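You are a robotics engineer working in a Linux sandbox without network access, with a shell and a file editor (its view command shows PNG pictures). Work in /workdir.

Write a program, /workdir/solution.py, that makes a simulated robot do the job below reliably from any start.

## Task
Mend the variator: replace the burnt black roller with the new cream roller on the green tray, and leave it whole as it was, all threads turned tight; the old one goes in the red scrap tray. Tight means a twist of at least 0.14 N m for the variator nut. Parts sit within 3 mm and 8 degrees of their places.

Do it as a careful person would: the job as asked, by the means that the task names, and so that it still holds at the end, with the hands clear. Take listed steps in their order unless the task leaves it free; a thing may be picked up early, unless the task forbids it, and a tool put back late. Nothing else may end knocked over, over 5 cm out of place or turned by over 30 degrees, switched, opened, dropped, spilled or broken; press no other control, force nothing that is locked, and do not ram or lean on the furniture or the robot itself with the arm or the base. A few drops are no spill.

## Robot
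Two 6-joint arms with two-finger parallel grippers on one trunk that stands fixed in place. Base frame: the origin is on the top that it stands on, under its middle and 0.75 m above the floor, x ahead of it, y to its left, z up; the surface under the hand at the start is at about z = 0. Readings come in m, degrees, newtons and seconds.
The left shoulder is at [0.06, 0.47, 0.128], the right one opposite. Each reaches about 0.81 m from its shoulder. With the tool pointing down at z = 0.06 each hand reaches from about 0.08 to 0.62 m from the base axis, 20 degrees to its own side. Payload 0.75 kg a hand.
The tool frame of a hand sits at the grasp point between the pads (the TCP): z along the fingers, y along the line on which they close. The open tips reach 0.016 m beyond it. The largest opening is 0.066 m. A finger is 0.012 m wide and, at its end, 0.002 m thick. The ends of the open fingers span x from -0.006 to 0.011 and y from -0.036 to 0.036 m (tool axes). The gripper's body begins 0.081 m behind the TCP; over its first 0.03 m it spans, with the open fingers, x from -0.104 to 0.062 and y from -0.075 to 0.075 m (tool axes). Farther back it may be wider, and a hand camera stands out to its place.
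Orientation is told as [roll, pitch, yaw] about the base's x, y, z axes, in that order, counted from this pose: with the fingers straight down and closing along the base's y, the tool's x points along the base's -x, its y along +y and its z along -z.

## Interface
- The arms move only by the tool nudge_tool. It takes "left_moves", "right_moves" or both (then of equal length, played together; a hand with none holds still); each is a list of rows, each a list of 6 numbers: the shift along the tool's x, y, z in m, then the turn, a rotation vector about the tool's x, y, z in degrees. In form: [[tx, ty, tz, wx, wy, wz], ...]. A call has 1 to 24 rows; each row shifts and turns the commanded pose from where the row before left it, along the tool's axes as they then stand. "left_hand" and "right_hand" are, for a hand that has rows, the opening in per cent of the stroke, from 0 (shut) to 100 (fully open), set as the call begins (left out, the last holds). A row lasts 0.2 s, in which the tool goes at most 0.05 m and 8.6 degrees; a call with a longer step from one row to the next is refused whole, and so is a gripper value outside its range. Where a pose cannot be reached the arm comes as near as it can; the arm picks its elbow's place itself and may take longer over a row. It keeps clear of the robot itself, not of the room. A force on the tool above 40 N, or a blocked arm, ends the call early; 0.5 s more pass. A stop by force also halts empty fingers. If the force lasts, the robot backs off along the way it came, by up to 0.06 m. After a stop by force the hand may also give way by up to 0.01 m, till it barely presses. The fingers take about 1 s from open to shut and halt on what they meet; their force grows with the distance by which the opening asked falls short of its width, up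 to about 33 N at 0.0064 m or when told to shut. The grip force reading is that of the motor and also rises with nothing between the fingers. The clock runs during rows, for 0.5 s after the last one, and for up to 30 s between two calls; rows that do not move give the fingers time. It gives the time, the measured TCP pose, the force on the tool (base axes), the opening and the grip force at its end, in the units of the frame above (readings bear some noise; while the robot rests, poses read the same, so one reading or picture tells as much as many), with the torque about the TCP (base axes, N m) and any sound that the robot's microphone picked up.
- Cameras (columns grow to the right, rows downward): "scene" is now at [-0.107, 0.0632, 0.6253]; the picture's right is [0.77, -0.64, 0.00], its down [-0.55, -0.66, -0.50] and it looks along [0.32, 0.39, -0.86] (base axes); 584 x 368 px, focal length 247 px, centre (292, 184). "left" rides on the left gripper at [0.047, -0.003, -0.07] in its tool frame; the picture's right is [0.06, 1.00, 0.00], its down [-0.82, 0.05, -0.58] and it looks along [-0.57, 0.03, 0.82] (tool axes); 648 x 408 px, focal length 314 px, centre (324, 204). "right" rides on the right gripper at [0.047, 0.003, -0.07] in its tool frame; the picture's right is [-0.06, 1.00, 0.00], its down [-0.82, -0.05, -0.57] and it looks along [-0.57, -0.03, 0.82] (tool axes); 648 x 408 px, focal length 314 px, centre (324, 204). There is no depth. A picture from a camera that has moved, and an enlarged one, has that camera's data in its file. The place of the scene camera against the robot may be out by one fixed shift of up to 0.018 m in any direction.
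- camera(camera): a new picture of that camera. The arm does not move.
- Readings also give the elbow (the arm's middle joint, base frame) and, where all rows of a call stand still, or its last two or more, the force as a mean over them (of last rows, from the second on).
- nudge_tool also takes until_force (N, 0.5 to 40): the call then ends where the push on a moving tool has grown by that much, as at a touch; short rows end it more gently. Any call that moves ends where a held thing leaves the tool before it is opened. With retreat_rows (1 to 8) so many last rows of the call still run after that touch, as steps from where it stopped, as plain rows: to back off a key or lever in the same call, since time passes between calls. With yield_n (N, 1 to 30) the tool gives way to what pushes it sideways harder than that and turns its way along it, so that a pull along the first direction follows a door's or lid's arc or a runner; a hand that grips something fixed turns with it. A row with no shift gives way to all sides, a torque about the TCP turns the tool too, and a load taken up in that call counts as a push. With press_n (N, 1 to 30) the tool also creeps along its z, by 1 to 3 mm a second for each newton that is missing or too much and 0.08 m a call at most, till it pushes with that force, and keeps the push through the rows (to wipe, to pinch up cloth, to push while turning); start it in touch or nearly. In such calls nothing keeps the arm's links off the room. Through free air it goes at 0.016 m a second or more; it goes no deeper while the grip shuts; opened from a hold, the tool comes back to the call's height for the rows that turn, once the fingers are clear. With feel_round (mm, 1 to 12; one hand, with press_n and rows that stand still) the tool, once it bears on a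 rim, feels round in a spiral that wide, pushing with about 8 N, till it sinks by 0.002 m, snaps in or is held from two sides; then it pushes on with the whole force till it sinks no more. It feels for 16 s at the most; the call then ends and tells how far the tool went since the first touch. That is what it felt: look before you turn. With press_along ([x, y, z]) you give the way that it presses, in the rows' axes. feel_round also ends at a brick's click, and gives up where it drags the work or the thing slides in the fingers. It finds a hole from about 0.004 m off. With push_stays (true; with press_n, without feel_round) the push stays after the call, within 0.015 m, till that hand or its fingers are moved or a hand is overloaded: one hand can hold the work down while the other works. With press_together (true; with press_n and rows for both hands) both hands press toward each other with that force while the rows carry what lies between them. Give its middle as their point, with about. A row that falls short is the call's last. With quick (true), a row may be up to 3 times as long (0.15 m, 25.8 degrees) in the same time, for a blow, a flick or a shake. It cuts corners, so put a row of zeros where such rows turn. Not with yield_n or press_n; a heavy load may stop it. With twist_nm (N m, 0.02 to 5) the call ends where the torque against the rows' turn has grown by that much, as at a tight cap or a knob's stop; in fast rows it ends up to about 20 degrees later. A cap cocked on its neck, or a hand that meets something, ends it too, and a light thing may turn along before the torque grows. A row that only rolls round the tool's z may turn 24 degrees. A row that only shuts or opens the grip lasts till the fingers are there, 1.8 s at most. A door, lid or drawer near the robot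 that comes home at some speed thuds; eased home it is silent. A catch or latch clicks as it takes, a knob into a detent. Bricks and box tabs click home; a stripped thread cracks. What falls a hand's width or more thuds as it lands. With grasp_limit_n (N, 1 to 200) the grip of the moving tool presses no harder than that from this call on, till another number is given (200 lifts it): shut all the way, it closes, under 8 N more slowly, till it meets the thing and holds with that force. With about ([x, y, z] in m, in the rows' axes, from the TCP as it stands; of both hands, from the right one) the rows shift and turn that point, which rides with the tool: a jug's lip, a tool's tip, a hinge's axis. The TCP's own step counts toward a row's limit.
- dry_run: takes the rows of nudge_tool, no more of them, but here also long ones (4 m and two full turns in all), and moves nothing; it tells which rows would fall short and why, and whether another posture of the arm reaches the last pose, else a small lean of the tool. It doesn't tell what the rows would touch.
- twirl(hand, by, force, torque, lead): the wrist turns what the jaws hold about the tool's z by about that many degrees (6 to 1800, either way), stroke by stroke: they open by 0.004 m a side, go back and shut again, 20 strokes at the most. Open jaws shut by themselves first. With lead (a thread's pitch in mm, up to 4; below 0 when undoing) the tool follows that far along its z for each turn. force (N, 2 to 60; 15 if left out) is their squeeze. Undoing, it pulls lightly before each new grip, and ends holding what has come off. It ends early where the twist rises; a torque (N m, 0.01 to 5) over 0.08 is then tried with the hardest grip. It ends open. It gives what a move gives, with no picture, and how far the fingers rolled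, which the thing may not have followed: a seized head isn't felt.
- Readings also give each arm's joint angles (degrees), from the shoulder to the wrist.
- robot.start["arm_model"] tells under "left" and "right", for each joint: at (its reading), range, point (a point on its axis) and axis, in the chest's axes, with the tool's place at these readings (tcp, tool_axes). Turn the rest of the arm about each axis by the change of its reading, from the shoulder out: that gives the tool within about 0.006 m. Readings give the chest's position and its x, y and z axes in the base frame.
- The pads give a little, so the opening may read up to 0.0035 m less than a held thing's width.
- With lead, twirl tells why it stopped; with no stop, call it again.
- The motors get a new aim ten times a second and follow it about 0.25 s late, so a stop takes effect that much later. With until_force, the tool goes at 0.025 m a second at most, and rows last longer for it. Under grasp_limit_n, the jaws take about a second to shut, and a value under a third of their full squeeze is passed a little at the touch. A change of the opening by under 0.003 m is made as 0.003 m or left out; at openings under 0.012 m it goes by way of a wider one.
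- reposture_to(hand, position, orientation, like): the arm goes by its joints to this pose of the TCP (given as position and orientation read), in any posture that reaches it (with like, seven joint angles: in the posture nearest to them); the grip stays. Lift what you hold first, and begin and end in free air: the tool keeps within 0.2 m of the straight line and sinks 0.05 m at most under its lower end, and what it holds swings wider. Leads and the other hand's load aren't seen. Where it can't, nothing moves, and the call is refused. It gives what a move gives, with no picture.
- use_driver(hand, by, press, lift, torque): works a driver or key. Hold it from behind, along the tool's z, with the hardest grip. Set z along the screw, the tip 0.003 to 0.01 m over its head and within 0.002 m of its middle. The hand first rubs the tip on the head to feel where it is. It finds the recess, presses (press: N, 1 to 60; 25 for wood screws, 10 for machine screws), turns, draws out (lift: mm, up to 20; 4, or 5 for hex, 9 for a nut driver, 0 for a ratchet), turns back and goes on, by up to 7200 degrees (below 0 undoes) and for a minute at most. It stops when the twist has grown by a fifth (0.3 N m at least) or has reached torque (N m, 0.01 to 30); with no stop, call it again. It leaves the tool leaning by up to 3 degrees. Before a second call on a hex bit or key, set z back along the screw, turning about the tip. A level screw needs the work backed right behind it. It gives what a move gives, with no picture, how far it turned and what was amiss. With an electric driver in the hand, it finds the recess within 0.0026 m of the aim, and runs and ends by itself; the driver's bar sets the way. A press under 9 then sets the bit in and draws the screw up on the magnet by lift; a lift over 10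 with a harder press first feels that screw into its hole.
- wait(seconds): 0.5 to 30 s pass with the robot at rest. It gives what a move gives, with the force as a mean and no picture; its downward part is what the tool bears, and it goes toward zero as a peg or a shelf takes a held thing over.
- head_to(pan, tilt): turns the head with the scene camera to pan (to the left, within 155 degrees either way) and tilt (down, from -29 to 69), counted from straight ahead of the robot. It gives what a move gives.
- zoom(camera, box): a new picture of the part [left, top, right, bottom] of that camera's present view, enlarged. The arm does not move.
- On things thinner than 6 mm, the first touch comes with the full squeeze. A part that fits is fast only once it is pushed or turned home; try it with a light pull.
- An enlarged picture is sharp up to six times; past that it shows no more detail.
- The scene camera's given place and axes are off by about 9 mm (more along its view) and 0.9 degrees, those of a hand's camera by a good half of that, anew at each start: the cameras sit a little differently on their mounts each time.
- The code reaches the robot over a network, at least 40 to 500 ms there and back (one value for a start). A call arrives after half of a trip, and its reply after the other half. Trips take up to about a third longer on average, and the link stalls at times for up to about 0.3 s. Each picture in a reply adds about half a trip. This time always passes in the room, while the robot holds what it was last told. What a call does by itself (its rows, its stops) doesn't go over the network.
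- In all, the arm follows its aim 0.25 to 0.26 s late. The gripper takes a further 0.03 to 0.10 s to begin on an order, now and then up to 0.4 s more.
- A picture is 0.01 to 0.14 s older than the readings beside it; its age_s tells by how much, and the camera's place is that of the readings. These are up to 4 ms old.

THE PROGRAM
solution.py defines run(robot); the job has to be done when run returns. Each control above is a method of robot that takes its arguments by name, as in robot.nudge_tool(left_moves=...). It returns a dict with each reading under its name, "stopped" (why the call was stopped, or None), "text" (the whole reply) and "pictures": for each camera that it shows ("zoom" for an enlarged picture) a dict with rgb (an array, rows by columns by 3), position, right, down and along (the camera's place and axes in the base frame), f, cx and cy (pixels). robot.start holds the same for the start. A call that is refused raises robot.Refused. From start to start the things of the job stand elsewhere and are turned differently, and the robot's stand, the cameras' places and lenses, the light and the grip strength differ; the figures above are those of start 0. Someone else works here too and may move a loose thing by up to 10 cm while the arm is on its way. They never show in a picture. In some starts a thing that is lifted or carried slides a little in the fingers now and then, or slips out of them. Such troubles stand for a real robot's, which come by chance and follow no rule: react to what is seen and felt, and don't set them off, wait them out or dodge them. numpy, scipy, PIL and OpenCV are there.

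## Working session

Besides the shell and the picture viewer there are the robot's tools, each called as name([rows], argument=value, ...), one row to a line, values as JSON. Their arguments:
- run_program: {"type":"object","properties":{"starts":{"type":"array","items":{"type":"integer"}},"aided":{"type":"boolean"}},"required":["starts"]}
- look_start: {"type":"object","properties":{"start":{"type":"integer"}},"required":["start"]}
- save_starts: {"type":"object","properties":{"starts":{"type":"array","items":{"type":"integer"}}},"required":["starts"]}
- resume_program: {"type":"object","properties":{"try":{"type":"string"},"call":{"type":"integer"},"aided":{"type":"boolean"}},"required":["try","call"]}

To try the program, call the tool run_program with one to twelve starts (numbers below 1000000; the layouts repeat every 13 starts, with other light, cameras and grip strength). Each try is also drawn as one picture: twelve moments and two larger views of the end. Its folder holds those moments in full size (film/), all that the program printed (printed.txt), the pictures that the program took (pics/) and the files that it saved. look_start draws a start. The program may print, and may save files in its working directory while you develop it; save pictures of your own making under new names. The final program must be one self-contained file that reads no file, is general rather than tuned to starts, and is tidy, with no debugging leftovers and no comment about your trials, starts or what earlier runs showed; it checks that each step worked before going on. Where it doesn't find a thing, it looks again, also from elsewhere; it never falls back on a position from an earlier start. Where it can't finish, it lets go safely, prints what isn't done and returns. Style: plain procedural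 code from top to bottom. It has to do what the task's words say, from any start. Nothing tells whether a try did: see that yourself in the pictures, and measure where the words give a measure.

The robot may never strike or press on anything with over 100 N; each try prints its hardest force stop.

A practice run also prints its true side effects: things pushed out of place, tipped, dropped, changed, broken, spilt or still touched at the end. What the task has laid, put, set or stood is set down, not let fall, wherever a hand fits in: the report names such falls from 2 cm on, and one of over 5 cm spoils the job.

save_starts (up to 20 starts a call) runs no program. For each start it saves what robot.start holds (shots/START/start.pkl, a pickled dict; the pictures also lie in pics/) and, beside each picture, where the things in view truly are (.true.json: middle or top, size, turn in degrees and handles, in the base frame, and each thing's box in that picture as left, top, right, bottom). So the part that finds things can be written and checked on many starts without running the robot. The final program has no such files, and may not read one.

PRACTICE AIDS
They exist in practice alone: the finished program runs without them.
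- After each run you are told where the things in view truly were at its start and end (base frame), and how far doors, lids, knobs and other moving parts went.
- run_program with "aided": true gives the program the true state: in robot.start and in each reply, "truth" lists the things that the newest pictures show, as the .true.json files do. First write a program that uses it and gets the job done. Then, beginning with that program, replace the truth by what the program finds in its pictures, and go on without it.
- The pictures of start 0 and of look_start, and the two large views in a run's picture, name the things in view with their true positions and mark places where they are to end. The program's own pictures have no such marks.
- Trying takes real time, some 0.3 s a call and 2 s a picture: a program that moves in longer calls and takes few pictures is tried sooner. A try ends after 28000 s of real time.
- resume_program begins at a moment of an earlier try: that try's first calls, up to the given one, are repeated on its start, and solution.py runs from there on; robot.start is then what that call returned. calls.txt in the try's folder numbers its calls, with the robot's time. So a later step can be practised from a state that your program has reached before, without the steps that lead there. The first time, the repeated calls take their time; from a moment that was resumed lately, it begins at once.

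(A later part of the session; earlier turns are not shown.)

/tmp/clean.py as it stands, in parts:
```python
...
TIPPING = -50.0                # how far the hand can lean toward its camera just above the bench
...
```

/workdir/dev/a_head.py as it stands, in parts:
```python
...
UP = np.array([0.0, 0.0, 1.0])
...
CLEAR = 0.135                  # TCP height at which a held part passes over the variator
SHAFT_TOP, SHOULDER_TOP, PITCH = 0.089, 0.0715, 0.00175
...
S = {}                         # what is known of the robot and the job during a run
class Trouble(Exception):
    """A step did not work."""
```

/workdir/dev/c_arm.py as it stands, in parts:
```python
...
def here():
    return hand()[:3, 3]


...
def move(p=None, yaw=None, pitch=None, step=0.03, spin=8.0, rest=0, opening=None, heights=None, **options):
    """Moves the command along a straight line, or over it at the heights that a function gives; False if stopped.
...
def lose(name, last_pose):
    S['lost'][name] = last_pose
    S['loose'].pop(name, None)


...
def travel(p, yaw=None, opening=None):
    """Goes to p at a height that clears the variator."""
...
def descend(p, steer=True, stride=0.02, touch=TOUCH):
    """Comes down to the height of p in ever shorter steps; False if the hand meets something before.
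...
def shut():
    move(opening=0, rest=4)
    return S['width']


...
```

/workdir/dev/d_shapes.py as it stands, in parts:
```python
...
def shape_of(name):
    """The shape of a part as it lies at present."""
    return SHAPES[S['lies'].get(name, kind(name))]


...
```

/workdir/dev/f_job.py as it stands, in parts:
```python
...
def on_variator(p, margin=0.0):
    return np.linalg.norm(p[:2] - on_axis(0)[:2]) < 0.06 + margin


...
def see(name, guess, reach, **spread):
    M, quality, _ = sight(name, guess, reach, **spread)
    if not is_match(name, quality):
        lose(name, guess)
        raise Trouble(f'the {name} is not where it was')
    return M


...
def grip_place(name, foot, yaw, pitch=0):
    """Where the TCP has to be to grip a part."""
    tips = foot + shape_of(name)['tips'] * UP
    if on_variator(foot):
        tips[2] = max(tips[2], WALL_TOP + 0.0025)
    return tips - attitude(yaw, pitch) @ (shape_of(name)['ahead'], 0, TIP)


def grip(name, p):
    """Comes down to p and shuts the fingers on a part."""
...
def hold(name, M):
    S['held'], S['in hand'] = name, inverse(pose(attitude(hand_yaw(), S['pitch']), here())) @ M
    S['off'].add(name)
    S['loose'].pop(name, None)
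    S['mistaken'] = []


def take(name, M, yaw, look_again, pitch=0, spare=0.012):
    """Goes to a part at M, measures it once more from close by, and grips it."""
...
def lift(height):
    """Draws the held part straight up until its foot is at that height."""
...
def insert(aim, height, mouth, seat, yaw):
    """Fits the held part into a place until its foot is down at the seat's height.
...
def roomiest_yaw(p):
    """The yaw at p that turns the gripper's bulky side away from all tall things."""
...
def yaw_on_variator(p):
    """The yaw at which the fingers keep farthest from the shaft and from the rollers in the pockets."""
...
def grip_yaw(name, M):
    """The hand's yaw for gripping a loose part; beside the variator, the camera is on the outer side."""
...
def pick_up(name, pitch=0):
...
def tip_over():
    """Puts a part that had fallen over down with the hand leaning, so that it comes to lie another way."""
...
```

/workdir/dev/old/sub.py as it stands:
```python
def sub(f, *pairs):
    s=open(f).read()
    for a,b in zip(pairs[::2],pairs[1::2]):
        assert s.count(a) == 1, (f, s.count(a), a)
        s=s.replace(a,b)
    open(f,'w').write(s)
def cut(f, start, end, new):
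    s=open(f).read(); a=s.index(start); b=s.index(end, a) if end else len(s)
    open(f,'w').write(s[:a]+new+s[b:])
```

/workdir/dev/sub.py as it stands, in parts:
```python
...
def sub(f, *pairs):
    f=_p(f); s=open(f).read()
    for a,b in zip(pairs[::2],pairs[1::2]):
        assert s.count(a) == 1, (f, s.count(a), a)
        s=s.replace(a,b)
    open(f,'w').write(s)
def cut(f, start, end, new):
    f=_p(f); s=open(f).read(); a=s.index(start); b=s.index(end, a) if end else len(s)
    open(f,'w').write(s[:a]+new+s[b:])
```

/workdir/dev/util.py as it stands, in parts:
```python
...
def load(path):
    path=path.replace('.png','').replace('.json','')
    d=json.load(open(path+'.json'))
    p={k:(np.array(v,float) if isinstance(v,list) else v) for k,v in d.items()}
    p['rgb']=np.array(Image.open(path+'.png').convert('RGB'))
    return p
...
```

```bash
cd /workdir && cat dev/e_find.py dev/h_run.py dev/i_final.py dev/x10.py dev/z_dev.py dev/mk.sh dev/final.sh dev/sub.py; diff dev/old/v42/a_head.py dev/a_head.py
```

```text
# ---------------------------------------------------------------- finding by colour

def tint(colours, channel):
    """How far red (0), green (1) or blue (2) stands out from the other two."""
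    colours = colours.astype(np.float32)
    return (colours[..., channel] - np.delete(colours, channel, -1).max(-1)) / (colours.max(-1) + 20)


def is_tray(colours, colour):
    return tint(colours, 0) > 0.36 if colour == 'red' else tint(colours, 1) > 0.1


def from_above(pic, camera, centre, reach, step):
    """A square of the bench: its points, their colours, and whether they are in view."""
    axis = span(reach, step)
    points = (centre + grid(axis, axis, [0])).reshape(len(axis), len(axis), 3)
    uv = pixels(pic, apply(inverse(camera), points))
    return points, sample(pic['rgb'], uv), in_view(pic, uv)


def find_tray(pic, camera, colour, centre, reach):
    """The pose of the red or the green tray within reach of a place, or None."""
    points, colours, seen = from_above(pic, camera, np.array([*centre[:2], 0.012]), reach + 0.07, 0.002)
    votes = (np.where(is_tray(colours, colour), 1, -1) * seen).astype(np.float32)
    patch, best, tray = grid(span(0.07, 0.002), span(0.07, 0.002), [0]), 0.0, None
    for yaw in range(0, 90, 10):
        size = np.abs(patch @ turn_z(yaw)).max(1).reshape(71, 71)
        kernel = np.select([size < 0.040, size < 0.052], [1.0, -1.0])
        score = cv2.filter2D(votes, -1, kernel / np.abs(kernel).sum(), borderType=cv2.BORDER_CONSTANT)
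        if score.max() > best:
            best, tray = score.max(), standing(*points.reshape(-1, 3)[score.argmax(), :2], TRAY_FLOOR, yaw)
    say('  TRAY', colour, '%.2f' % best, tray is not None and mm(tray[:3, 3])); S['score'] = best  #D
    return tray if best > 0.28 else None


def find_stand(pic, camera, yaw):
    """Where the variator stands, told by the near side of its blue foot, or None."""
    spots = grid(span(BENCH_REACH, 0.003), span(BENCH_REACH, 0.003), [0]) + BENCH_MIDDLE
    facing = np.degrees(np.arctan2(camera[1, 3] - spots[:, 1], camera[0, 3] - spots[:, 0]))
    poses = inverse(camera) @ changes(np.c_[spots, facing])

    def blue(radius, z):
        arc = ring(radius, z, 16, start=-70, end=70)[:, 0]
        uv = pixels(pic, arc @ np.swapaxes(poses[:, :3, :3], 1, 2) + poses[:, None, :3, 3])
        return np.clip(tint(sample(pic['rgb'], uv), 2), 0, 0.2).mean(1)

    score = blue(0.059, 0.013) - blue(0.07, 0.0)
    say('  STAND %.2f' % score.max(), mm(spots[score.argmax()])); S['score'] = score; S['spots'] = spots  #D
    return standing(*spots[score.argmax()], yaw) if score.max() > 0.065 else None

# ---------------------------------------------------------------- the job

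def begin(robot):
    S.clear()
    S.update({
        'robot': robot, 'head': robot.start['head pan, tilt'],
        'error': np.eye(3), 'rise': 0.0,               # from the hand's read lean and height to the true ones
        'mount': NOMINAL_MOUNT, 'calibrated': False,   # the hand camera in the tool frame
        'scene offset': np.zeros(3),                   # from where the scene camera sees things to where they are
        'sinking': False,                              # whether the joints' play is taken up downward
        'variator': pose(), 'pocket': None,            # the pocket is that of the burnt roller
        'nut sizes': [0.987],                          # how large the nut appears, against its model
        'held': None, 'off': set(),                    # the part in the hand; the parts taken off the variator
        'loose': {}, 'lost': {},                       # poses of parts that lie about; last poses of missing ones
        'lies': {}, 'turned': {},                      # the shape that a fallen part shows; how far it has turned
        'taken': [], 'mistaken': [],                   # places found occupied; places where the fingers met nothing
    })
    pic = note(robot.start)['pictures']['left']
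    S['lens'] = dict(f=pic['f'], cx=pic['cx'], cy=pic['cy'], size=pic['rgb'].shape[1::-1])
    S.update(aim=S['read'], goal=here(), yaw=hand_yaw(), pitch=0.0, home=(here(), hand_yaw()))


def back_off():
    travel(*S['home'])


def draw_back():
    if not S['held'] and S['width'] < 0.05:
        release(0.008)
    if here()[2] < CLEAR:
        go_up(CLEAR - here()[2])
    if S['pitch']:
        move(pitch=0)


def recover():
    """After a trouble: empties the hand, finds what is lost or has moved, and clears strays off the variator."""
    draw_back()
    if not S['lost']:
        get_bearings()
    for name in list(S['lost']):
        search(name)
    for name, M in list(S['loose'].items()):
        if name in SEAT and (on_variator(M[:3, 3], shape_of(name)['radius']) or 'tilt' in shape_of(name)):
            fetch(name)
            park()


def attempt(what, step):
    for tried in range(7):
        try:
            if tried:
                recover()
            command_afresh()
            step()
            return True
        except (Trouble, ValueError, S['robot'].Refused) as trouble:
            print(f'Could not {what} yet: {trouble}')
            say('TROUBLE', what, trouble); parts(); scene_picture(); photo(); mark(f'{what}!{tried}')  #D
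    return False


def give_up():
    """Leaves nothing in the hand, and the hand clear."""
    for step in (draw_back, lambda: S['held'] and park(), draw_back, back_off):
        try:
            step()
        except (Trouble, ValueError, S['robot'].Refused) as trouble:
            print(f'While stopping: {trouble}')


STEPS = [
    ('find the variator', get_bearings),
    ('take off the nut', lambda: take_off('nut')),
    ('take off the collar', lambda: take_off('collar')),
    ('take off the ramp plate', lambda: take_off('plate')),
    ('put the burnt roller in the scrap tray', scrap_old_roller),
    ('fit the new roller', fit_new_roller),
    ('put on the ramp plate', lambda: put_on('plate')),
    ('put on the collar', lambda: put_on('collar')),
    ('screw on the nut', put_on_nut),
    ('check the scrap tray', scrap_old_roller),
    ('back off', back_off),
]

def run(robot):
    begin(robot)
    for k, (what, step) in enumerate(STEPS):
        if not attempt(what, step):
            give_up()
            print('Not done: ' + '; '.join(what for what, _ in STEPS[k:]))
            return
    print('The variator is mended and the burnt roller lies in the scrap tray.')
# drops held parts on purpose (development only)
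import random, hashlib
DROP = dict(rng=None, since=None, done=set(), at=None)
CHANCE = dict({'nut': 0.4, 'collar': 0.4, 'plate': 1.0, 'old roller': 0.15, 'new roller': 0.15})
_play = play
def play(poses, **options):
    if not S['held']:
        return _play(poses, **options)
    if DROP['rng'] is None:
        DROP['rng'] = random.Random(int(S['variator'][0, 3] * 1e9) + SALT)
    rng, name = DROP['rng'], S['held']
    key = (name, list(MARKS)[-1])
    if name and key not in DROP['done'] and 'left_hand' not in options:
        if DROP['since'] != key:
            DROP['since'] = key
            DROP['at'] = S['reply']['clock'] + (rng.uniform(1.0, 8) if rng.random() < CHANCE[name] else 1e9)
        rows = (DROP['at'] - S['reply']['clock']) / 0.2
        if rows < len(poses) + 3:
            DROP['done'].add(key)
            k = int(np.clip(rows - 2, 0, len(poses) - 1))
            if k and not _play(poses[:k], **options):
                return False
            say('DROP', name, mm(held_pose()[:3, 3]), 'axis', mm(on_axis(0)))
            ok = _play(poses[k:], left_hand=100 * (S['width'] + 0.006) / STROKE, **options)
            _play([S['aim']] * 4, left_hand=0)
            parts()
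            return ok
    return _play(poses, **options)
SALT = 0
def run(robot):
    robot = Counted(robot)
    try:
        name = restore(robot)
        if not name:
            begin(robot)
        else:
            command_afresh()
            if '!' in name:
                name = name.split('!')[0]
                S['first'] = True
        names = [n for n, _ in STEPS]
        for what, step in STEPS[names.index(name) if name else 0:]:
            mark(what)
            if not attempt(what, lambda: (S.pop('first', 0) and (recover(), command_afresh()), step())):
                print('GAVE UP'); say('GAVE UP'); give_up(); break
        else:
            print('DONE')
    except Exception:
        say(traceback.format_exc()); print('FAILED', traceback.format_exc()[-300:])
    finally:
        dump(); pickle.dump(FITS, open('fits.pkl', 'wb'))
#!/bin/bash
cd /workdir; python dev/mk.py a_head b_geom c_arm d_shapes e_find f_job h_run dbg z_dev "$@" && python -c "import ast;ast.parse(open('solution.py').read())"
#!/bin/bash
# builds the clean program
cd /workdir/dev; cat a_head.py b_geom.py c_arm.py d_shapes.py e_find.py f_job.py h_run.py i_final.py | grep -v '#D$' > /tmp/clean.py
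python - <<'PY'
import re, ast
s=open('/tmp/clean.py').read()
s=re.sub(r'\n*\n(# -{20,}[^\n]*\n)', r'\n\n\n\1', s)
s=re.sub(r'\n+\n(def run)', r'\n\n\n\1', s)
s=re.sub(r'\n{4,}', '\n\n\n', s).replace('Rotation\n\n\n# ---','Rotation\n\n# ---').rstrip('\n')+'\n'
ast.parse(s); open('/workdir/solution.py','w').write(s)
print(s.count('\n'),'lines; longest',max(map(len,s.split('\n'))))
PY
import os
def _p(f): return f if os.path.exists(f) else f'/workdir/dev/{f}.py'
def sub(f, *pairs):
    f=_p(f); s=open(f).read()
    for a,b in zip(pairs[::2],pairs[1::2]):
        assert s.count(a) == 1, (f, s.count(a), a)
        s=s.replace(a,b)
    open(f,'w').write(s)
def cut(f, start, end, new):
    f=_p(f); s=open(f).read(); a=s.index(start); b=s.index(end, a) if end else len(s)
    open(f,'w').write(s[:a]+new+s[b:])
22d21
< TIPPING = -50.0                # how far the hand can lean toward its camera just above the bench
```

```bash
cd /workdir && cat dev/b_geom.py dev/dbg.py
```

```text
# ---------------------------------------------------------------- geometry

def pose(R=np.eye(3), t=(0, 0, 0)):
    M = np.eye(4)
    M[:3, :3], M[:3, 3] = R, t
    return M


def inverse(M):
    return pose(M[:3, :3].T, -M[:3, :3].T @ M[:3, 3])


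def apply(M, P):
    return np.asarray(P) @ M[:3, :3].T + M[:3, 3]


def turn(vector):
    return Rotation.from_rotvec(vector).as_matrix()


def turn_z(degrees):
    return turn([0, 0, math.radians(degrees)])


def turn_y(degrees):
    return turn([0, math.radians(degrees), 0])


def change(x):
    """The pose for a shift x[:3] and a rotation vector x[3:]."""
    return pose(turn(x[3:6]), x[:3])


def standing(x, y, z=0.0, yaw=0.0):
    return pose(turn_z(yaw), (x, y, z))


def yaw_of(M):
    return math.degrees(math.atan2(M[1, 0], M[0, 0]))


def lean_of(M):
    return math.degrees(math.acos(min(1.0, abs(M[2, 2]))))


def wrap(angle, period=360.0):
    return (angle + period / 2) % period - period / 2


def bearing(p):
    return math.degrees(math.atan2(p[1] - SHOULDER[1], p[0] - SHOULDER[0]))


def between(a, b):
    """The smallest rotation that takes the direction a to b."""
    axis = np.cross(a, b)
    size = np.linalg.norm(axis)
    return turn(axis / (size + 1e-12) * math.atan2(size, np.dot(a, b)))


def ring(radius, z, count, centre=(0, 0), start=0.0, end=360.0):
    """Outline samples, each a point and a tangent."""
    a = np.radians(start + (np.arange(count) + 0.5) / count * (end - start))
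    points = np.c_[centre[0] + radius * np.cos(a), centre[1] + radius * np.sin(a), np.full(count, z)]
    return np.stack([points, np.c_[-np.sin(a), np.cos(a), np.zeros(count)]], 1)


def segment(a, b, count, start=0.0, end=1.0):
    a, b = np.array(a, float), np.array(b, float)
    part = start + (np.arange(count)[:, None] + 0.5) / count * (end - start)
    return np.stack([a + part * (b - a), np.tile((b - a) / np.linalg.norm(b - a), (count, 1))], 1)


def moved(M, outline):
    return np.stack([apply(M, outline[:, 0]), outline[:, 1] @ M[:3, :3].T], 1)


def sixfold(outline):
    return np.concatenate([moved(pose(turn_z(60 * k)), outline) for k in range(6)])


def grid(*axes):
    return np.stack(np.meshgrid(*axes, indexing='ij'), -1).reshape(-1, len(axes))


def span(reach, step):
    return np.arange(-round(reach / step), round(reach / step) + 1) * step


def changes(rows):
    """Poses for rows of x, y, z and yaw in degrees."""
    M = np.tile(np.eye(4), (len(rows), 1, 1))
    M[:, :3, :3] = Rotation.from_euler('z', rows[:, 3:], degrees=True).as_matrix()
    M[:, :3, 3] = rows[:, :3]
    return M


# ---------------------------------------------------------------- outlines in pictures

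def pixels(pic, P):
    return pic['f'] * P[..., :2] / np.maximum(P[..., 2:], 1e-3) + (pic['cx'], pic['cy'])


def trace(pic, M, outline):
    """Pixels and pixel normals of an outline at one pose or many poses in the camera frame."""
    R = np.swapaxes(M[..., :3, :3], -1, -2)
    P = outline[:, 0] @ R + M[..., None, :3, 3]
    uv = pixels(pic, P)
    along = pixels(pic, P + 1e-4 * outline[:, 1] @ R) - uv
    along /= np.linalg.norm(along, axis=-1, keepdims=True) + 1e-12
    return uv, along[..., ::-1] * (1, -1)


def smoothed(pic, blur=0.7):
    if ('smooth', blur) not in pic:
        pic['smooth', blur] = cv2.GaussianBlur(20 * np.sqrt(pic['rgb'].astype(np.float32) + 8), (0, 0), blur)
    return pic['smooth', blur]


def sample(image, uv):
    """An image's values at any array of pixels."""
    count = uv.size // 2
    rows = np.resize((uv - 0.5).astype(np.float32), (count // 512 + 1, 512, 2))
    values = cv2.remap(image, rows, None, cv2.INTER_LINEAR, borderMode=cv2.BORDER_REPLICATE)
    return values.reshape((-1,) + image.shape[2:])[:count].reshape(uv.shape[:-1] + image.shape[2:])


def in_view(pic, uv):
    """Whether pixels lie in the picture and are not covered by the fingers."""
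    h, w = pic['rgb'].shape[:2]
    inside = (uv > 3).all(-1) & (uv < (w - 3, h - 3)).all(-1)
    return inside & (sample(pic['covered'], uv) == 0) if 'covered' in pic else inside


def support(pic, poses, outline, blur, straight=0.0):
    """For each pose, how much of the outline lies along edges of the picture (0 to 1).

    straight takes that share off for edges that all run one way, like the gaps between planks."""
    image = smoothed(pic, blur)
    gx, gy = (cv2.Sobel(image, cv2.CV_32F, a, 1 - a) * (0.3 * blur) for a in (1, 0))
    tensor = np.dstack([(gx * gx - gy * gy).sum(2), 2 * (gx * gy).sum(2), (gx * gx + gy * gy).sum(2)])
    scores = []
    for first in range(0, len(poses), 1000):
        uv, n = trace(pic, poses[first:first + 1000], outline)
        t = sample(tensor, uv)
        way = (n[..., 0] + 1j * n[..., 1]) ** 2
        aligned = t[..., 0] * way.real + t[..., 1] * way.imag
        across, along = (np.sqrt(np.maximum(t[..., 2] + sign * aligned, 0) / 2) for sign in (1, -1))
        edge = np.maximum(across - 1.5 * along, 0)
        seen = in_view(pic, uv)
        votes = edge / (edge + 12) * seen
        scores.append((votes.sum(1) - straight * abs((votes * way).sum(1))) / (seen.sum(1) + 0.15 * len(outline)))
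    return np.concatenate(scores)


def best_pose(pic, M, outline, rows, blur):
    """The best supported of the poses that rows of x, y, z and yaw make of M."""
    poses = M @ changes(rows)
    return poses[support(pic, poses, outline, blur).argmax()]


def edges_near(pic, uv, normal, reach):
    """The likeliest edge along each normal, and a weight for it."""
    s = np.arange(-reach - 1.5, reach + 1.51, 0.5)
    line = uv[:, None] + s[:, None] * normal[:, None]
    side = normal[:, None, ::-1] * (1, -1)
    profile = sum(sample(smoothed(pic), line + k * side) for k in (-1.5, 0, 1.5)) / 3
    slope, s = np.linalg.norm(profile[:, 2:] - profile[:, :-2], axis=2), s[2:-2]
    mid = slope[:, 1:-1]
    merit = (mid >= slope[:, :-2]) & (mid > slope[:, 2:])
    merit = merit * np.minimum(mid, 14 + 0.1 * mid) * np.exp(-(s / reach) ** 2)
    k, i = merit.argmax(1), np.arange(len(uv))
    a, b, c = slope[i, k], slope[i, k + 1], slope[i, k + 2]
    offset = s[k] + np.clip(0.25 * (a - c) / np.minimum(a - 2 * b + c, -1e-6), -0.5, 0.5)
    weight = np.clip((b - 2.5) / 6, 0, 1) * (merit.max(1) > 0) * in_view(pic, uv)
    return uv + offset[:, None] * normal, weight


def refine(views, M, freedom, reaches, pivot=(0, 0, 0)):
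    """Fits a pose (in the camera frame) to the edges of views, each a picture and an outline.

    freedom tells how far each shift (m) and turn (degrees) about the pivot may be off.
    Returns the pose and the share of the visible outline that lies on an edge."""
    freedom = np.r_[freedom[:3], np.radians(freedom[3:])]
    before, after, x = M @ pose(t=pivot), pose(t=-np.array(pivot)), np.zeros(6)
    for reach in reaches:
        found, seen = [], 0
        for pic, outline in views:
            uv, normal = trace(pic, M, outline)
            found.append((pic, outline[:, 0], normal, *edges_near(pic, uv, normal, reach)))
            seen += in_view(pic, uv).sum()

        def misses(x):
            shifted = before @ change(x * freedom) @ after
            return np.concatenate([((pixels(pic, apply(shifted, P)) - q) * n).sum(1) for pic, P, n, q, _ in found])

        weight, width = np.concatenate([f[4] for f in found]), max(0.5, reach / 4)
        for _ in range(5):
            miss = misses(x)
            slopes = np.stack([(misses(x + d) - miss) * 100 for d in np.eye(6) / 100], 1)
            w = weight / (1 + (miss / width) ** 2) / (3 * width) ** 2
            x = x - np.linalg.solve(slopes.T @ (slopes * w[:, None]) + np.eye(6), slopes.T @ (miss * w) + x)
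        M = before @ change(x * freedom) @ after
    return M, float((weight * (np.abs(misses(x)) < 0.9)).sum() / (seen + 10))


# ---- development helpers
import pickle, time, base64, zlib, copy, traceback
LOGF = open('log.txt', 'w')
KEPT = []
MARKS = {}
CALLS = [0]
class Counted:
    def __init__(self, robot):
        self._r = robot
        self.start, self.Refused = robot.start, robot.Refused
    def __getattr__(self, name):
        f = getattr(self._r, name)
        def g(*a, **k):
            CALLS[0] += 1
            r = f(*a, **k)
            if 'truth' in r: TRUTH[:] = r['truth']
            return r
        return g
TRUTH = []
def say(*a):
    print(*a, file=LOGF, flush=True)
def mm(v):
    return np.round(np.asarray(v) * 1000, 1).tolist()
def extra(r):
    return [l[:400] for l in r['text'].split('\n') if not l.startswith(('left_', 'right_', 'chest', 'head', 'clock', 'left joints'))]
MOVES = []
def log(r):
    MOVES.append(dict(clock=r['clock'], aim=S['aim'], read=S['read'], q=r['left_joint angles'], F=r['left_wrist_force'], T=r['left_wrist_torque'], stopped=r['stopped']))
    say('  #%d t=%.1f' % (CALLS[0], r['clock']), 'at', mm(here()), 'slack', mm(S['goal'] - here()), 'yaw %.1f/%.1f' % (S['yaw'], wrap(yaw_of(hand() @ pose(POINT_DOWN)) - S['yaw'])), 'lean %.1f' % lean_of(hand()), 'F', r['left_wrist_force'], 'Tz', r['left_wrist_torque'][2], 'w', r['left_gripper_width'], r['left_grip_force'], *extra(r))
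def keep(pic):
    pic['index'] = len(KEPT)
    KEPT.append(dict({k: v for k, v in pic.items() if k != 'covered'}, state={k: S[k] for k in ('error', 'rise', 'mount')}, clock=S['reply']['clock'], truth=list(TRUTH), call=CALLS[0]))
    say('  PIC', pic['index'], '#%d' % CALLS[0])
def plain(v):
        return {k: plain(x) for k, x in v.items() if not isinstance(k, tuple) and k not in ('robot', 'pictures', 'truth')}
    return v
def mark(name):
    MARKS[name] = (CALLS[0], copy.deepcopy(plain(S)))
    say('MARK', name, CALLS[0])
def dump():
    pickle.dump(MOVES, open('moves.pkl', 'wb'))
    pickle.dump(KEPT, open('kept.pkl', 'wb'))
    pickle.dump(MARKS, open('marks.pkl', 'wb'))
def restore(robot):
    if not RESUME:
        return None
    name, CALLS[0], state = pickle.loads(zlib.decompress(base64.b64decode(RESUME)))
    S.clear(); S.update(dict(lies={}, turned={}, pitch=0.0, mistaken=[], pocket=None), **state, robot=robot)
    if 'half shade' in S: S['cream'] = S['half shade'] / 0.41
    TRUTH[:] = robot.start.get('truth', [])
    if 'left_position' in robot.start:
        note(robot.start)
    return name
def truth(name):
    for t in TRUTH:
        if t['name'] == name:
            return t
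def parts(*keys):
    keys = keys or ('variator', 'roller', 'ramp', 'collar')
    say('   TRUTH', *['%s %s %s %s;' % (t['name'].replace('variator ', '').split(' on ')[0], mm(t['centre']), t['yaw'], t['tilt']) for t in TRUTH if any(k in t['name'] for k in keys)])
FITS = []
def fitted(pic, name, M, q, guess):
    W = camera_of(pic) @ M
    FITS.append(dict(pic=pic['index'], name=name, M=M, q=q, guess=guess, way=S['lies'].get(name, kind(name))))
    say('  FIT', name, mm(W[:3, 3]), 'off', mm(W[:3, 3] - guess[:3, 3]), 'yaw %.1f lean %.1f q %.2f' % (yaw_of(W), lean_of(W), q))
```

```bash
cd /workdir && cat > /tmp/ed.py <<'EOF'
import sys; sys.path.insert(0,'/workdir/dev')
from sub import sub, cut
cut('f_job', 'def grip(name, p):', 'def hold(name, M):', '''def grip(name, p):
    """Comes down to p and shuts the fingers on a part. A loose one that is missed has to be searched for."""
    down = descend(p) or here()[2] < p[2] + 0.0025
    if down and abs(shut() - shape_of(name)['width']) < 0.003:
        return
    if name in S['loose']:
        S['mistaken'] += [p[:2]] if S['width'] < 0.005 else []
        lose(name, S['loose'][name])
    raise Trouble(f'the fingers did not close on the {name}' if down else f'something is above the {name}')


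''')
cut('f_job', 'def pick_up(name, pitch=0):', 'def tip_over():', '''def pick_up(name, pitch=0):
    M, shape = S['loose'][name], shape_of(name)
    over = on_variator(M[:3, 3])
    travel((*M[:2, 3], (0.125 if over else 0.075) + extra_height(name)), grip_yaw(name, M), shape['width'] + 0.012)
    M = see(name, M, 0.01, rise=0.006)
    if name != 'plate' and on_variator(M[:3, 3], 0.04):
        pitch = 0
    if pitch:
        move(grip_place(name, M[:3, 3], S['yaw'], pitch) + 0.05 * UP, pitch=pitch)
        M = see(name, M, 0.015, rise=0.01, swing=10)
    spare = 0.006 if over and name != 'plate' else 0.012
    take(name, M, grip_yaw(name, M), lambda M: see(name, M, 0.004, rise=0.003, swing=5), pitch, spare)
    lift(SHAFT_TOP + 0.008 if on_variator(M[:3, 3], 0 if name == 'plate' else -0.04) else M[2, 3] + 0.025)


''')
sub('f_job',
 "    move(pitch=max(-shape['tilt'], TIPPING))\n", "    move(pitch=-shape['tilt'])\n",
 "        pick_up(name, max(shape_of(name)['tilt'] + TIPPING, 0))\n", "        pick_up(name, shape_of(name).get('pitch', 0))\n",
 """    if 'tilt' in shape:
        return yaw_on_variator(p) if on_variator(p) else roomiest_yaw(p)
""", """    if 'tilt' in shape and on_variator(p):
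        return yaw_on_variator(p)
    if 'tilt' in shape and not on_variator(p, 0.04):
        return roomiest_yaw(p)
""",
 "    return quality > (0.4 if name == 'plate' or 'tilt' in shape_of(name) else 0.5)\n",
 "    return quality > (0.33 if 'tilt' in shape_of(name) else 0.4 if name == 'plate' else 0.5)\n",
 "travel((*M[:2, 3], CLEAR + 0.01), grip_yaw(name, M))", "travel((*M[:2, 3], CLEAR + 0.01 + extra_height(name)), grip_yaw(name, M))",
)
sub('c_arm', "    return height + max(shape_of(S['held'])['tips'] - 0.0125, 0)\n", "    return height + extra_height(S['held'])\n",
 "def headroom(p):", '''def extra_height(name):
    """How much higher than usual the hand has to be for a part, as it lies."""
    return max(shape_of(name)['tips'] - 0.0125, 0)


def headroom(p):''')
EOF
python /tmp/ed.py; for r in 045_start86 045_start92 045_start94 045_start85 045_start87 045_start88 045_start90 045_start93; do echo $r; grep -h -E "MARK.*!|DROP" runs/$r/log.txt | head -5; done
```

```text
045_start86
DROP collar [240.2, 390.8, 10.9] axis [142.3, 312.0, 0.0]
MARK take off the collar!0 136
DROP plate [140.6, 315.3, 74.0] axis [141.9, 312.3, 0.0]
MARK take off the ramp plate!0 168
MARK take off the ramp plate!1 382
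045_start92
DROP collar [260.0, 431.1, 26.7] axis [304.9, 313.3, 0.0]
MARK take off the collar!0 133
DROP plate [188.1, 256.1, 78.0] axis [304.5, 313.4, 0.0]
MARK take off the ramp plate!0 167
DROP plate [76.8, 191.9, 36.2] axis [304.5, 313.4, 0.0]
045_start94
DROP plate [184.9, 318.8, 114.3] axis [158.9, 280.3, 0.0]
MARK take off the ramp plate!0 159
DROP plate [260.6, 407.1, 37.8] axis [158.9, 280.3, 0.0]
MARK take off the ramp plate!1 197
DROP plate [242.6, 405.8, 21.3] axis [157.8, 280.1, 0.0]
045_start85
DROP nut [300.6, 348.0, 94.6] axis [301.8, 345.6, 0.0]
MARK take off the nut!0 101
DROP nut [210.0, 316.9, 59.9] axis [301.8, 345.6, 0.0]
MARK take off the nut!1 134
MARK take off the nut!2 228
045_start87
DROP nut [284.5, 331.4, 90.0] axis [287.9, 329.0, 0.0]
MARK take off the nut!0 105
MARK take off the nut!1 169
MARK take off the nut!2 191
MARK take off the nut!3 213
045_start88
DROP nut [242.0, 242.3, 46.5] axis [180.0, 316.6, 0.0]
MARK take off the nut!0 107
MARK take off the nut!1 130
MARK take off the nut!2 153
MARK take off the nut!3 368
045_start90
DROP nut [199.2, 312.4, 107.8] axis [200.5, 305.9, 0.0]
MARK take off the nut!0 110
MARK take off the nut!1 133
MARK take off the nut!2 156
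MARK take off the nut!3 179
045_start93
DROP nut [235.4, 272.9, 76.4] axis [293.2, 282.8, 0.0]
MARK take off the nut!0 105
MARK take off the nut!1 128
MARK take off the nut!2 147
MARK take off the nut!3 166
```

```bash
cd /workdir && cat dev/mk.py dev/L dev/tro.py dev/showfit.py; ls runs | tail -15
```

```text
"""mk.py files... [-r run mark]: builds solution.py"""
import sys, pickle, zlib, base64
a = sys.argv[1:]; res = None
if '-r' in a:
    i = a.index('-r'); run, name = a[i + 1:i + 3]; a = a[:i]
    n, st = pickle.load(open(f'/workdir/runs/{run}/marks.pkl', 'rb'))[name]
    res = base64.b64encode(zlib.compress(pickle.dumps((name, n, st)))).decode()
    print('resume', run, 'call', n, 'size', len(res))
src = ''.join(open(f'/workdir/dev/{f}.py').read() + '\n' for f in a)
open('/workdir/solution.py', 'w').write(src + f'\nRESUME = {res!r}\n')
#!/bin/bash
# L run width [from-pattern] [to-pattern]
f=/workdir/runs/$1/log.txt
if [ -n "$3" ]; then sed -n "/$3/,/${4:-ZZZZ}/p" $f; else cat $f; fi | sed 's/(left hand): the force on the tool changed by as much as was asked; the commanded pose now lies on the row.s line, as far along as the tool got/UF/; s/; the commanded pose now lies on the row.s line, as far along as the tool got//; s/ lean / l/; s/ yaw / y/; s/slack/sl/; s/, /,/g; s/^  *//' | cut -c1-${2:-200}
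import sys,re,glob
for d in sorted(sum((glob.glob(f'/workdir/runs/{a}*') for a in sys.argv[1:]),[])):
    try: L=open(d+'/log.txt').read().split('\n')
    except FileNotFoundError: continue
    prev=None; print('==',d.split('/')[-1], 'GAVE UP' if 'GAVE UP' in L else 'CRASH' if any('Traceback' in l for l in L) else '')
    last=''
    for a,b in zip(L,L[1:]):
        if a.startswith('  #'): last=a
        if a.startswith('DROP'): print('  ',a)
        if a.startswith('TROUBLE'):
            k='ramp plate' if 'plate' in a else 'nut' if 'nut' in a else 'burnt black roller' if 'old' in a or 'burnt' in a else 'collar' if 'collar' in a else 'cream roller'
            o=(a[8:], re.findall(k+r' (\[[^;]*);',b)[-1:])
            if o!=prev: print('  ',*o, 'hand', re.findall(r'at (\[[^]]*\])',last))
            prev=o
# python dev/showfit.py RUN minq name [first pic] [last pic]
exec(open('/workdir/dev/ld.py').read())
run=sys.argv[1]; K=kept(run); F=pickle.load(open(f'/workdir/runs/{run}/fits.pkl','rb'))
S['nut sizes']=[0.987]
ims=[]
for f in F:
    if f['q']>=float(sys.argv[2]) and sys.argv[3] in f['name'] and int(sys.argv[4])<=f['pic']<=int(sys.argv[5]):
        p=use(K[f['pic']]); sh=SHAPES[f.get('way',f['name'].split()[-1])]
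        ims.append(overlay(p,[(f['M'],sh['outline'](inverse(f['M'])[:3,3]))],0.65,'%d %s %.2f'%(f['pic'],f.get('way',''),f['q'])))
sheet(ims[:12],3,'/tmp/s.png'); print(len(ims))
044_start107
044_start108
044_start109
044_start110
044_start111
045_start85
045_start86
045_start87
045_start88
045_start89
045_start90
045_start91
045_start92
045_start93
045_start94
```

```bash
cd /workdir && python - <<'EOF'
import sys; sys.path.insert(0,'/workdir/dev')
from sub import sub
sub('f_job', "on_variator(M[:3, 3], 0 if name == 'plate' else -0.04)", "on_variator(M[:3, 3], -0.04)")
EOF
dev/mk.sh -r 045_start86 'take off the ramp plate!0'
```

```text
resume 045_start86 call 168 size 153068
```

resume_program(try="045_start86", call=168, aided=true)

```text
start 86: the program ran to its end; ended at 678 s after 393 calls; force stops 0; side effects: none; picture: runs/046_start86/film.png
truly, at the start (base frame, m): variator pulley on its stand middle [0.138, 0.31, 0.045], turned -72.0 degrees; cream roller middle [0.19, 0.104, 0.014], turned 167.0 degrees; ramp plate middle [0.138, 0.31, 0.057], turned -72.0 degrees; variator nut middle [0.138, 0.31, 0.08], turned -72.0 degrees; scrap top [0.334, 0.153, 0.004], turned -82.0 degrees; clutch pressure plate middle [0.49, -0.328, 0.017], turned -80.0 degrees; cardboard scrap middle [0.53, -0.541, 0.001], turned -90.0 degrees; blue flat screwdriver middle [0.545, -0.361, 0.009], turned 93.0 degrees; worn brake shoe middle [0.475, -0.31, 0.013], turned 38.0 degrees; emery stick middle [0.394, -0.27, 0.003], turned 8.0 degrees; gear lever middle [0.629, -0.365, 0.026], turned -88.0 degrees; primary gear middle [0.666, -0.446, 0.059], turned -12.0 degrees; starter motor middle [0.661, -0.363, 0.036], turned -117.0 degrees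; clutch plate middle [0.618, -0.29, 0.039], turned -72.0 degrees; float bowl middle [0.425, -0.187, 0.018], turned -120.0 degrees; finned cylinder middle [0.688, -0.445, 0.022], turned 105.0 degrees
truly, at the end (base frame, m): variator pulley on its stand middle [0.138, 0.31, 0.045], turned -72.0 degrees; cream roller middle [0.162, 0.337, 0.04], turned 48.0 degrees; ramp plate middle [0.138, 0.31, 0.057], turned -72.0 degrees; variator nut middle [0.138, 0.31, 0.08], turned -170.0 degrees; burnt black roller middle [0.329, 0.153, 0.014], turned -2.0 degrees; scrap top [0.334, 0.153, 0.004], turned -82.0 degrees; clutch pressure plate middle [0.49, -0.328, 0.017], turned -80.0 degrees; cardboard scrap middle [0.53, -0.541, 0.001], turned -90.0 degrees; blue flat screwdriver middle [0.545, -0.361, 0.009], turned 93.0 degrees; worn brake shoe middle [0.475, -0.31, 0.013], turned 38.0 degrees; emery stick middle [0.394, -0.27, 0.003], turned 8.0 degrees; gear lever middle [0.629, -0.365, 0.026], turned -88.0 degrees; primary gear middle [0.666, -0.446, 0.059], turned -12.0 degrees; starter motor middle [0.661, -0.363, 0.036], turned -117.0 degrees; clutch plate middle [0.618, -0.29, 0.039], turned -72.0 degrees; float bowl middle [0.425, -0.187, 0.018], turned -120.0 degrees
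truly, parts that move: fuel tap lever turns from 0 (shut) to 90 (open) degrees: 0 at the start, 0 to 0 on the way, 0 at the end
DONE
```

```bash
cd /workdir && python dev/tro.py 046; dev/L 046_start86 170 | grep -v CANDIDATE | grep -v "^FIT" | head -90; dev/mk.sh -r 045_start94 'take off the ramp plate!1'; python -c "
import pickle
for r in ('045_start92','045_start94'): print({k:v[0] for k,v in pickle.load(open(f'runs/{r}/marks.pkl','rb')).items()})"
```

```text
== 046_start86 
AFRESH
MARK take off the ramp plate 169
AFRESH
#171 t=209.4 at [142.0,311.2,118.6] sl [1.7,-2.5,4.0] y-62.5/0.1 l1.0 F [1.1,-0.4,-0.7] Tz -0.01 w 0.008 0.0
#172 t=210.8 at [142.2,311.6,135.5] sl [1.5,-2.9,5.5] y-62.5/0.3 l1.2 F [0.3,0.1,-2.3] Tz 0.02 w 0.008 0.1
#173 t=212.2 at [142.3,311.7,136.1] sl [1.4,-3.0,4.9] y-122.6/0.4 l1.1 F [0.0,1.1,-1.2] Tz -0.03 w 0.008 0.2
#174 t=213.5 at [138.5,317.0,173.8] sl [1.2,-2.2,6.2] y-152.8/0.1 l1.1 F [-0.4,-0.2,-2.5] Tz 0.0 w 0.0657 0.0
PIC 0 #175
PIC 1 #176
PIC 2 #177
PIC 3 #178
PIC 4 #179
PIC 5 #180
PIC 6 #181
PIC 7 #182
PIC 8 #183
PIC 9 #184
PIC 10 #185
PIC 11 #186
PIC 12 #187
PIC 13 #188
PIC 14 #189
PIC 15 #190
PIC 16 #191
PIC 17 #192
PIC 18 #193
MATCH plate plate aslant [142.2,313.3,51.2] y109 margin 0.32
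#194 t=245.2 at [139.7,316.8,176.6] sl [-0.0,-2.0,3.4] y72.2/-0.3 l0.8 F [1.3,-1.1,-0.9] Tz -0.02 w 0.0657 0.1
#195 t=246.5 at [142.2,314.4,153.0] sl [-0.0,-1.1,0.8] y102.7/-0.4 l0.4 F [1.4,-0.2,2.1] Tz -0.02 w 0.0657 0.0
PIC 19 #196
FOUND plate plate aslant [141.6,313.1,51.0] y110 margin 0.33
TRUTH pulley [138.0,310.0,45.0] -72.0 0; cream roller [190.0,104.0,14.0] 167.0 90; ramp plate [137.0,311.0,72.0] -73.0 14; spacer collar [239.0,389.0,5.0] -35.0 0; nut [6
#197 t=248.3 at [140.6,313.6,132.9] sl [1.0,-0.5,0.9] y102.5/-0.1 l0.1 F [0.2,0.7,1.8] Tz 0.0 w 0.0395 0.0
PIC 20 #198
#199 t=250.0 at [139.1,317.2,106.9] sl [1.6,-0.6,-0.6] y102.5/-0.2 l0.1 F [-0.1,-0.9,2.0] Tz 0.01 w 0.0395 0.1
PIC 21 #200
#201 t=251.2 at [139.8,316.5,96.9] sl [2.2,-0.4,0.0] y102.5/-0.2 l0.1 F [0.4,-0.7,1.4] Tz 0.02 w 0.0395 0.0
#202 t=251.9 at [139.8,316.4,92.4] sl [3.0,-0.4,0.2] y102.5/-0.1 l0.1 F [0.2,0.4,1.6] Tz 0.02 w 0.0395 0.2
#203 t=252.7 at [141.6,317.5,89.9] sl [2.0,-1.5,0.6] y102.5/-0.1 l0.2 F [-0.2,0.5,0.5] Tz 0.01 w 0.0395 0.1
#204 t=253.4 at [142.5,316.5,88.5] sl [0.8,-1.2,0.2] y102.5/0.0 l0.2 F [-0.5,0.5,2.4] Tz 0.0 w 0.0395 0.1
#205 t=255.2 at [141.6,316.4,87.9] sl [1.7,-1.1,0.8] y102.5/-0.1 l0.5 F [-0.2,-1.3,0.9] Tz 0.02 w 0.0274 33.4
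TRUTH pulley [138.0,310.0,45.0] -72.0 0; cream roller [173.0,303.0,40.0] -12.0 89; cream roller [190.0,104.0,14.0] 167.0 90; ramp plate [138.0,311.0,71.0] -73.0 10; space
#206 t=258.0 at [141.0,318.9,133.5] sl [2.3,-3.6,6.5] y102.5/0.1 l1.2 F [0.2,-1.2,-4.1] Tz 0.01 w 0.0274 32.7
PIC 22 #207
IN HAND plate [3.4,0.5,37.0] -> [1.6,1.1,37.4] l6.0
TRUTH pulley [138.0,310.0,45.0] -72.0 0; cream roller [173.0,303.0,40.0] -12.0 89; cream roller [127.0,344.0,40.0] 108.0 89; cream roller [190.0,104.0,14.0] 167.0 90; ram
#208 t=261.7 at [242.5,229.6,101.4] sl [3.5,-3.6,4.4] y0.0/0.0 l0.8 F [-1.7,2.0,-2.4] Tz -0.01 w 0.0274 33.2
#209 t=262.7 at [243.8,227.4,99.0] sl [2.2,-1.4,6.8] y0.0/-0.0 l15.0 F [0.8,-2.7,-2.5] Tz 0.01 w 0.0274 33.3
#210 t=264.5 at [244.4,228.1,77.9] sl [1.6,-2.1,2.1] y0.0/0.0 l15.6 F [-0.1,0.3,-1.2] Tz 0.05 w 0.0274 32.9
#211 t=265.8 at [245.4,226.0,59.6] sl [1.6,-1.4,1.4] y0.0/-0.1 l15.6 F [-1.1,-1.0,-0.5] Tz 0.03 w 0.0274 32.8
#212 t=266.8 at [245.6,225.8,50.5] sl [1.8,-1.2,0.7] y0.0/-0.2 l15.6 F [0.3,-1.0,0.0] Tz 0.08 w 0.0274 33.3
#213 t=267.8 at [245.7,225.4,44.7] sl [2.0,-0.6,1.3] y0.0/-0.1 l15.6 F [0.2,0.4,0.8] Tz 0.04 w 0.0274 33.5
#214 t=268.5 at [246.7,226.1,42.0] sl [1.2,-0.9,1.6] y0.0/-0.2 l15.6 F [0.1,-0.9,-0.1] Tz 0.06 w 0.0274 32.9
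#215 t=269.3 at [246.7,226.0,40.0] sl [0.7,-0.9,1.6] y0.0/-0.1 l15.6 F [0.3,-0.5,-0.4] Tz 0.07 w 0.0274 33.2
#216 t=270.0 at [246.8,225.8,39.4] sl [0.6,-0.7,0.7] y0.0/-0.1 l15.6 F [-0.2,-0.6,0.5] Tz 0.03 w 0.0274 32.9
#217 t=270.8 at [246.7,225.8,37.5] sl [0.7,-0.7,1.1] y0.0/-0.1 l15.6 F [0.6,0.0,0.1] Tz 0.05 w 0.0274 32.9
#218 t=271.6 at [246.9,226.1,36.4] sl [0.5,-1.0,0.7] y0.0/0.0 l15.6 F [-0.3,-1.1,-0.6] Tz 0.04 w 0.0274 33.0
#219 t=272.3 at [246.2,227.0,35.2] sl [1.2,-1.9,0.4] y0.0/0.0 l15.6 F [1.2,-0.3,-0.9] Tz 0.05 w 0.0274 33.6
#220 t=273.1 at [246.8,226.5,33.0] sl [0.6,-1.4,1.1] y0.0/0.0 l15.6 F [0.2,0.0,0.3] Tz 0.02 w 0.0274 33.0
#221 t=273.9 at [246.7,226.4,32.0] sl [0.7,-1.3,0.6] y0.0/0.0 l15.7 F [0.7,-0.6,0.3] Tz 0.08 w 0.0274 33.2
#222 t=274.6 at [247.0,226.4,30.8] sl [0.4,-1.3,0.3] y0.0/0.0 l15.7 F [-1.2,-0.4,-0.2] Tz 0.02 w 0.0274 32.6
#223 t=275.4 at [246.4,227.3,28.9] sl [1.0,-2.2,0.7] y0.0/0.0 l15.7 F [-0.1,-0.2,1.4] Tz 0.03 w 0.0274 32.4
#224 t=276.1 at [246.5,227.0,27.3] sl [0.9,-1.9,0.8] y0.0/-0.1 l15.7 F [-0.2,0.1,1.0] Tz -0.02 w 0.0274 32.8
#225 t=276.9 at [246.6,226.4,25.9] sl [0.8,-1.3,0.7] y0.0/-0.1 l15.7 F [-0.1,0.2,0.7] Tz 0.02 w 0.0274 33.0
#226 t=277.7 at [246.6,226.6,25.2] sl [0.8,-1.5,-0.1] y0.0/0.1 l15.7 F [-0.3,-0.1,2.2] Tz 0.0 w 0.0274 33.1
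#227 t=278.4 at [246.8,226.4,25.0] sl [0.6,-1.3,-1.4] y0.0/0.1 l15.8 F [-0.5,0.4,3.6] Tz 0.02 w 0.0274 33.3
TRUTH pulley [138.0,310.0,45.0] -72.0 0; cream roller [173.0,303.0,40.0] -12.0 89; cream roller [127.0,344.0,40.0] 108.0 89; cream roller [190.0,104.0,14.0] 167.0 90; ram
#228 t=280.8 at [246.7,226.4,24.9] sl [0.7,-1.3,-1.3] y0.0/0.2 l15.8 F [1.0,-1.1,0.3] Tz 0.06 w 0.0391 0.1
#229 t=283.4 at [245.4,229.2,62.0] sl [2.0,-4.1,8.9] y0.0/-0.3 l15.1 F [1.1,0.1,-2.7] Tz -0.02 w 0.0391 0.1
#230 t=284.4 at [246.0,228.6,67.2] sl [1.4,-3.5,3.7] y0.0/-0.3 l0.8 F [-1.9,2.7,-0.6] Tz 0.02 w 0.0391 0.1
#231 t=285.5 at [244.4,229.0,124.7] sl [3.0,-3.9,10.3] y0.0/-0.0 l1.8 F [0.3,-0.8,-1.8] Tz -0.02 w 0.0391 0.0
#232 t=287.5 at [245.2,228.3,126.7] sl [2.2,-3.2,8.3] y-112.6/0.5 l1.7 F [0.5,-0.3,-0.8] Tz 0.03 w 0.0391 0.1
#233 t=288.9 at [253.8,229.0,170.7] sl [1.7,-1.4,9.3] y-141.1/0.1 l1.6 F [0.3,-1.0,-1.7] Tz -0.01 w 0.0661 0.1
PIC 23 #234
PIC 24 #235
PIC 25 #236
PIC 26 #237
PIC 27 #238
PIC 28 #239
PIC 29 #240
PIC 30 #241
PIC 31 #242
PIC 32 #243
PIC 33 #244
PIC 34 #245
PIC 35 #246
PIC 36 #247
PIC 37 #248
PIC 38 #249
PIC 39 #250
resume 045_start94 call 197 size 190344
{'find the variator': 0, 'take off the nut': 13, 'take off the collar': 112, 'take off the collar!0': 133, 'take off the ramp plate': 148, 'take off the ramp plate!0': 167, 'take off the ramp plate!1': 219, 'put the burnt roller in the scrap tray': 241, 'fit the new roller': 277, 'put on the ramp plate': 313, 'put on the ramp plate!0': 338, 'put on the ramp plate!1': 551, 'put on the ramp plate!2': 763, 'put on the ramp plate!3': 975, 'put on the ramp plate!4': 1187, 'put on the ramp plate!5': 1399, 'put on the ramp plate!6': 1611}
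{'find the variator': 0, 'take off the nut': 13, 'take off the collar': 112, 'take off the ramp plate': 138, 'take off the ramp plate!0': 159, 'take off the ramp plate!1': 197, 'put the burnt roller in the scrap tray': 219, 'fit the new roller': 256, 'put on the ramp plate': 300, 'put on the ramp plate!0': 323, 'put on the ramp plate!1': 365, 'put on the ramp plate!2': 579, 'put on the ramp plate!3': 791, 'put on the ramp plate!4': 1003, 'put on the ramp plate!5': 1215, 'put on the ramp plate!6': 1427}
```

```bash
cd /workdir && dev/mk.sh -r 045_start94 'put on the ramp plate!1'
```

```text
resume 045_start94 call 365 size 138820
```

resume_program(try="045_start94", call=365, aided=true)

```text
start 94: the program ran to its end; ended at 841 s after 354 calls; force stops 0; side effects: va ramp is still touched; picture: runs/047_start94/film.png
truly, at the start (base frame, m): variator pulley on its stand middle [0.159, 0.274, 0.045], turned -101.0 degrees; cream roller middle [0.204, 0.113, 0.014], turned -159.0 degrees; ramp plate middle [0.159, 0.274, 0.057], turned -101.0 degrees; variator nut middle [0.159, 0.274, 0.08], turned -101.0 degrees; scrap top [0.337, 0.14, 0.004], turned -101.0 degrees; clutch pressure plate middle [0.49, -0.328, 0.017], turned -80.0 degrees; cardboard scrap middle [0.53, -0.541, 0.001], turned -90.0 degrees; blue flat screwdriver middle [0.545, -0.361, 0.009], turned 93.0 degrees; worn brake shoe middle [0.475, -0.31, 0.013], turned 38.0 degrees; green wire middle [0.461, 0.581, 0.078]; emery stick middle [0.394, -0.27, 0.003], turned 8.0 degrees; gear lever middle [0.629, -0.365, 0.026], turned -88.0 degrees; primary gear middle [0.666, -0.446, 0.059], turned -12.0 degrees; starter motor middle [0.661, -0.363, 0.036], turned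 -117.0 degrees; clutch plate middle [0.618, -0.29, 0.039], turned -72.0 degrees; float bowl middle [0.425, -0.187, 0.018], turned -120.0 degrees
truly, at the end (base frame, m): variator pulley on its stand middle [0.159, 0.274, 0.045], turned -101.0 degrees; cream roller middle [0.153, 0.239, 0.04], turned -101.0 degrees; cream roller middle [0.186, 0.251, 0.04], turned -41.0 degrees; cream roller middle [0.193, 0.286, 0.04], turned 19.0 degrees; cream roller middle [0.166, 0.309, 0.04], turned 79.0 degrees; cream roller middle [0.133, 0.298, 0.04], turned 139.0 degrees; cream roller middle [0.125, 0.263, 0.04], turned -159.0 degrees; ramp plate middle [0.325, 0.455, 0.275], turned 126.0 degrees; spacer collar middle [0.281, 0.306, 0.005], turned -75.0 degrees; variator nut middle [0.065, 0.181, 0.007], turned -56.0 degrees; burnt black roller middle [0.328, 0.136, 0.014], turned 3.0 degrees; scrap top [0.337, 0.14, 0.004], turned -101.0 degrees; clutch pressure plate middle [0.49, -0.328, 0.017], turned -80.0 degrees; cardboard scrap middle [0.53, -0.541, 0.001], turned -90.0 degrees; blue flat screwdriver middle [0.545, -0.361, 0.009], turned 93.0 degrees; worn brake shoe middle [0.475, -0.31, 0.013], turned 38.0 degrees
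truly, parts that move: choke lever turns from 0 (shut) to 45 (open) degrees: -0 at the start, -0 to -0 on the way, -0 at the end; fuel tap lever turns from 0 (shut) to 90 (open) degrees: 0 at the start, 0 to 0 on the way, 0 at the end
Could not put on the ramp plate yet: it found no way there; nothing moved
Could not put on the ramp plate yet: it found no way there; nothing moved
Could not put on the ramp plate yet: it found no way there; nothing moved
Could not put on the ramp plate yet: it found no way there; nothing moved
Could not put on the ramp plate yet: it found no way there; nothing moved
Could not put on the ramp plate yet: it found no way there; nothing moved
Could not put on the ramp plate yet: it found no way there; nothing moved
GAVE UP
While stopping: it found no way there; nothing moved
```

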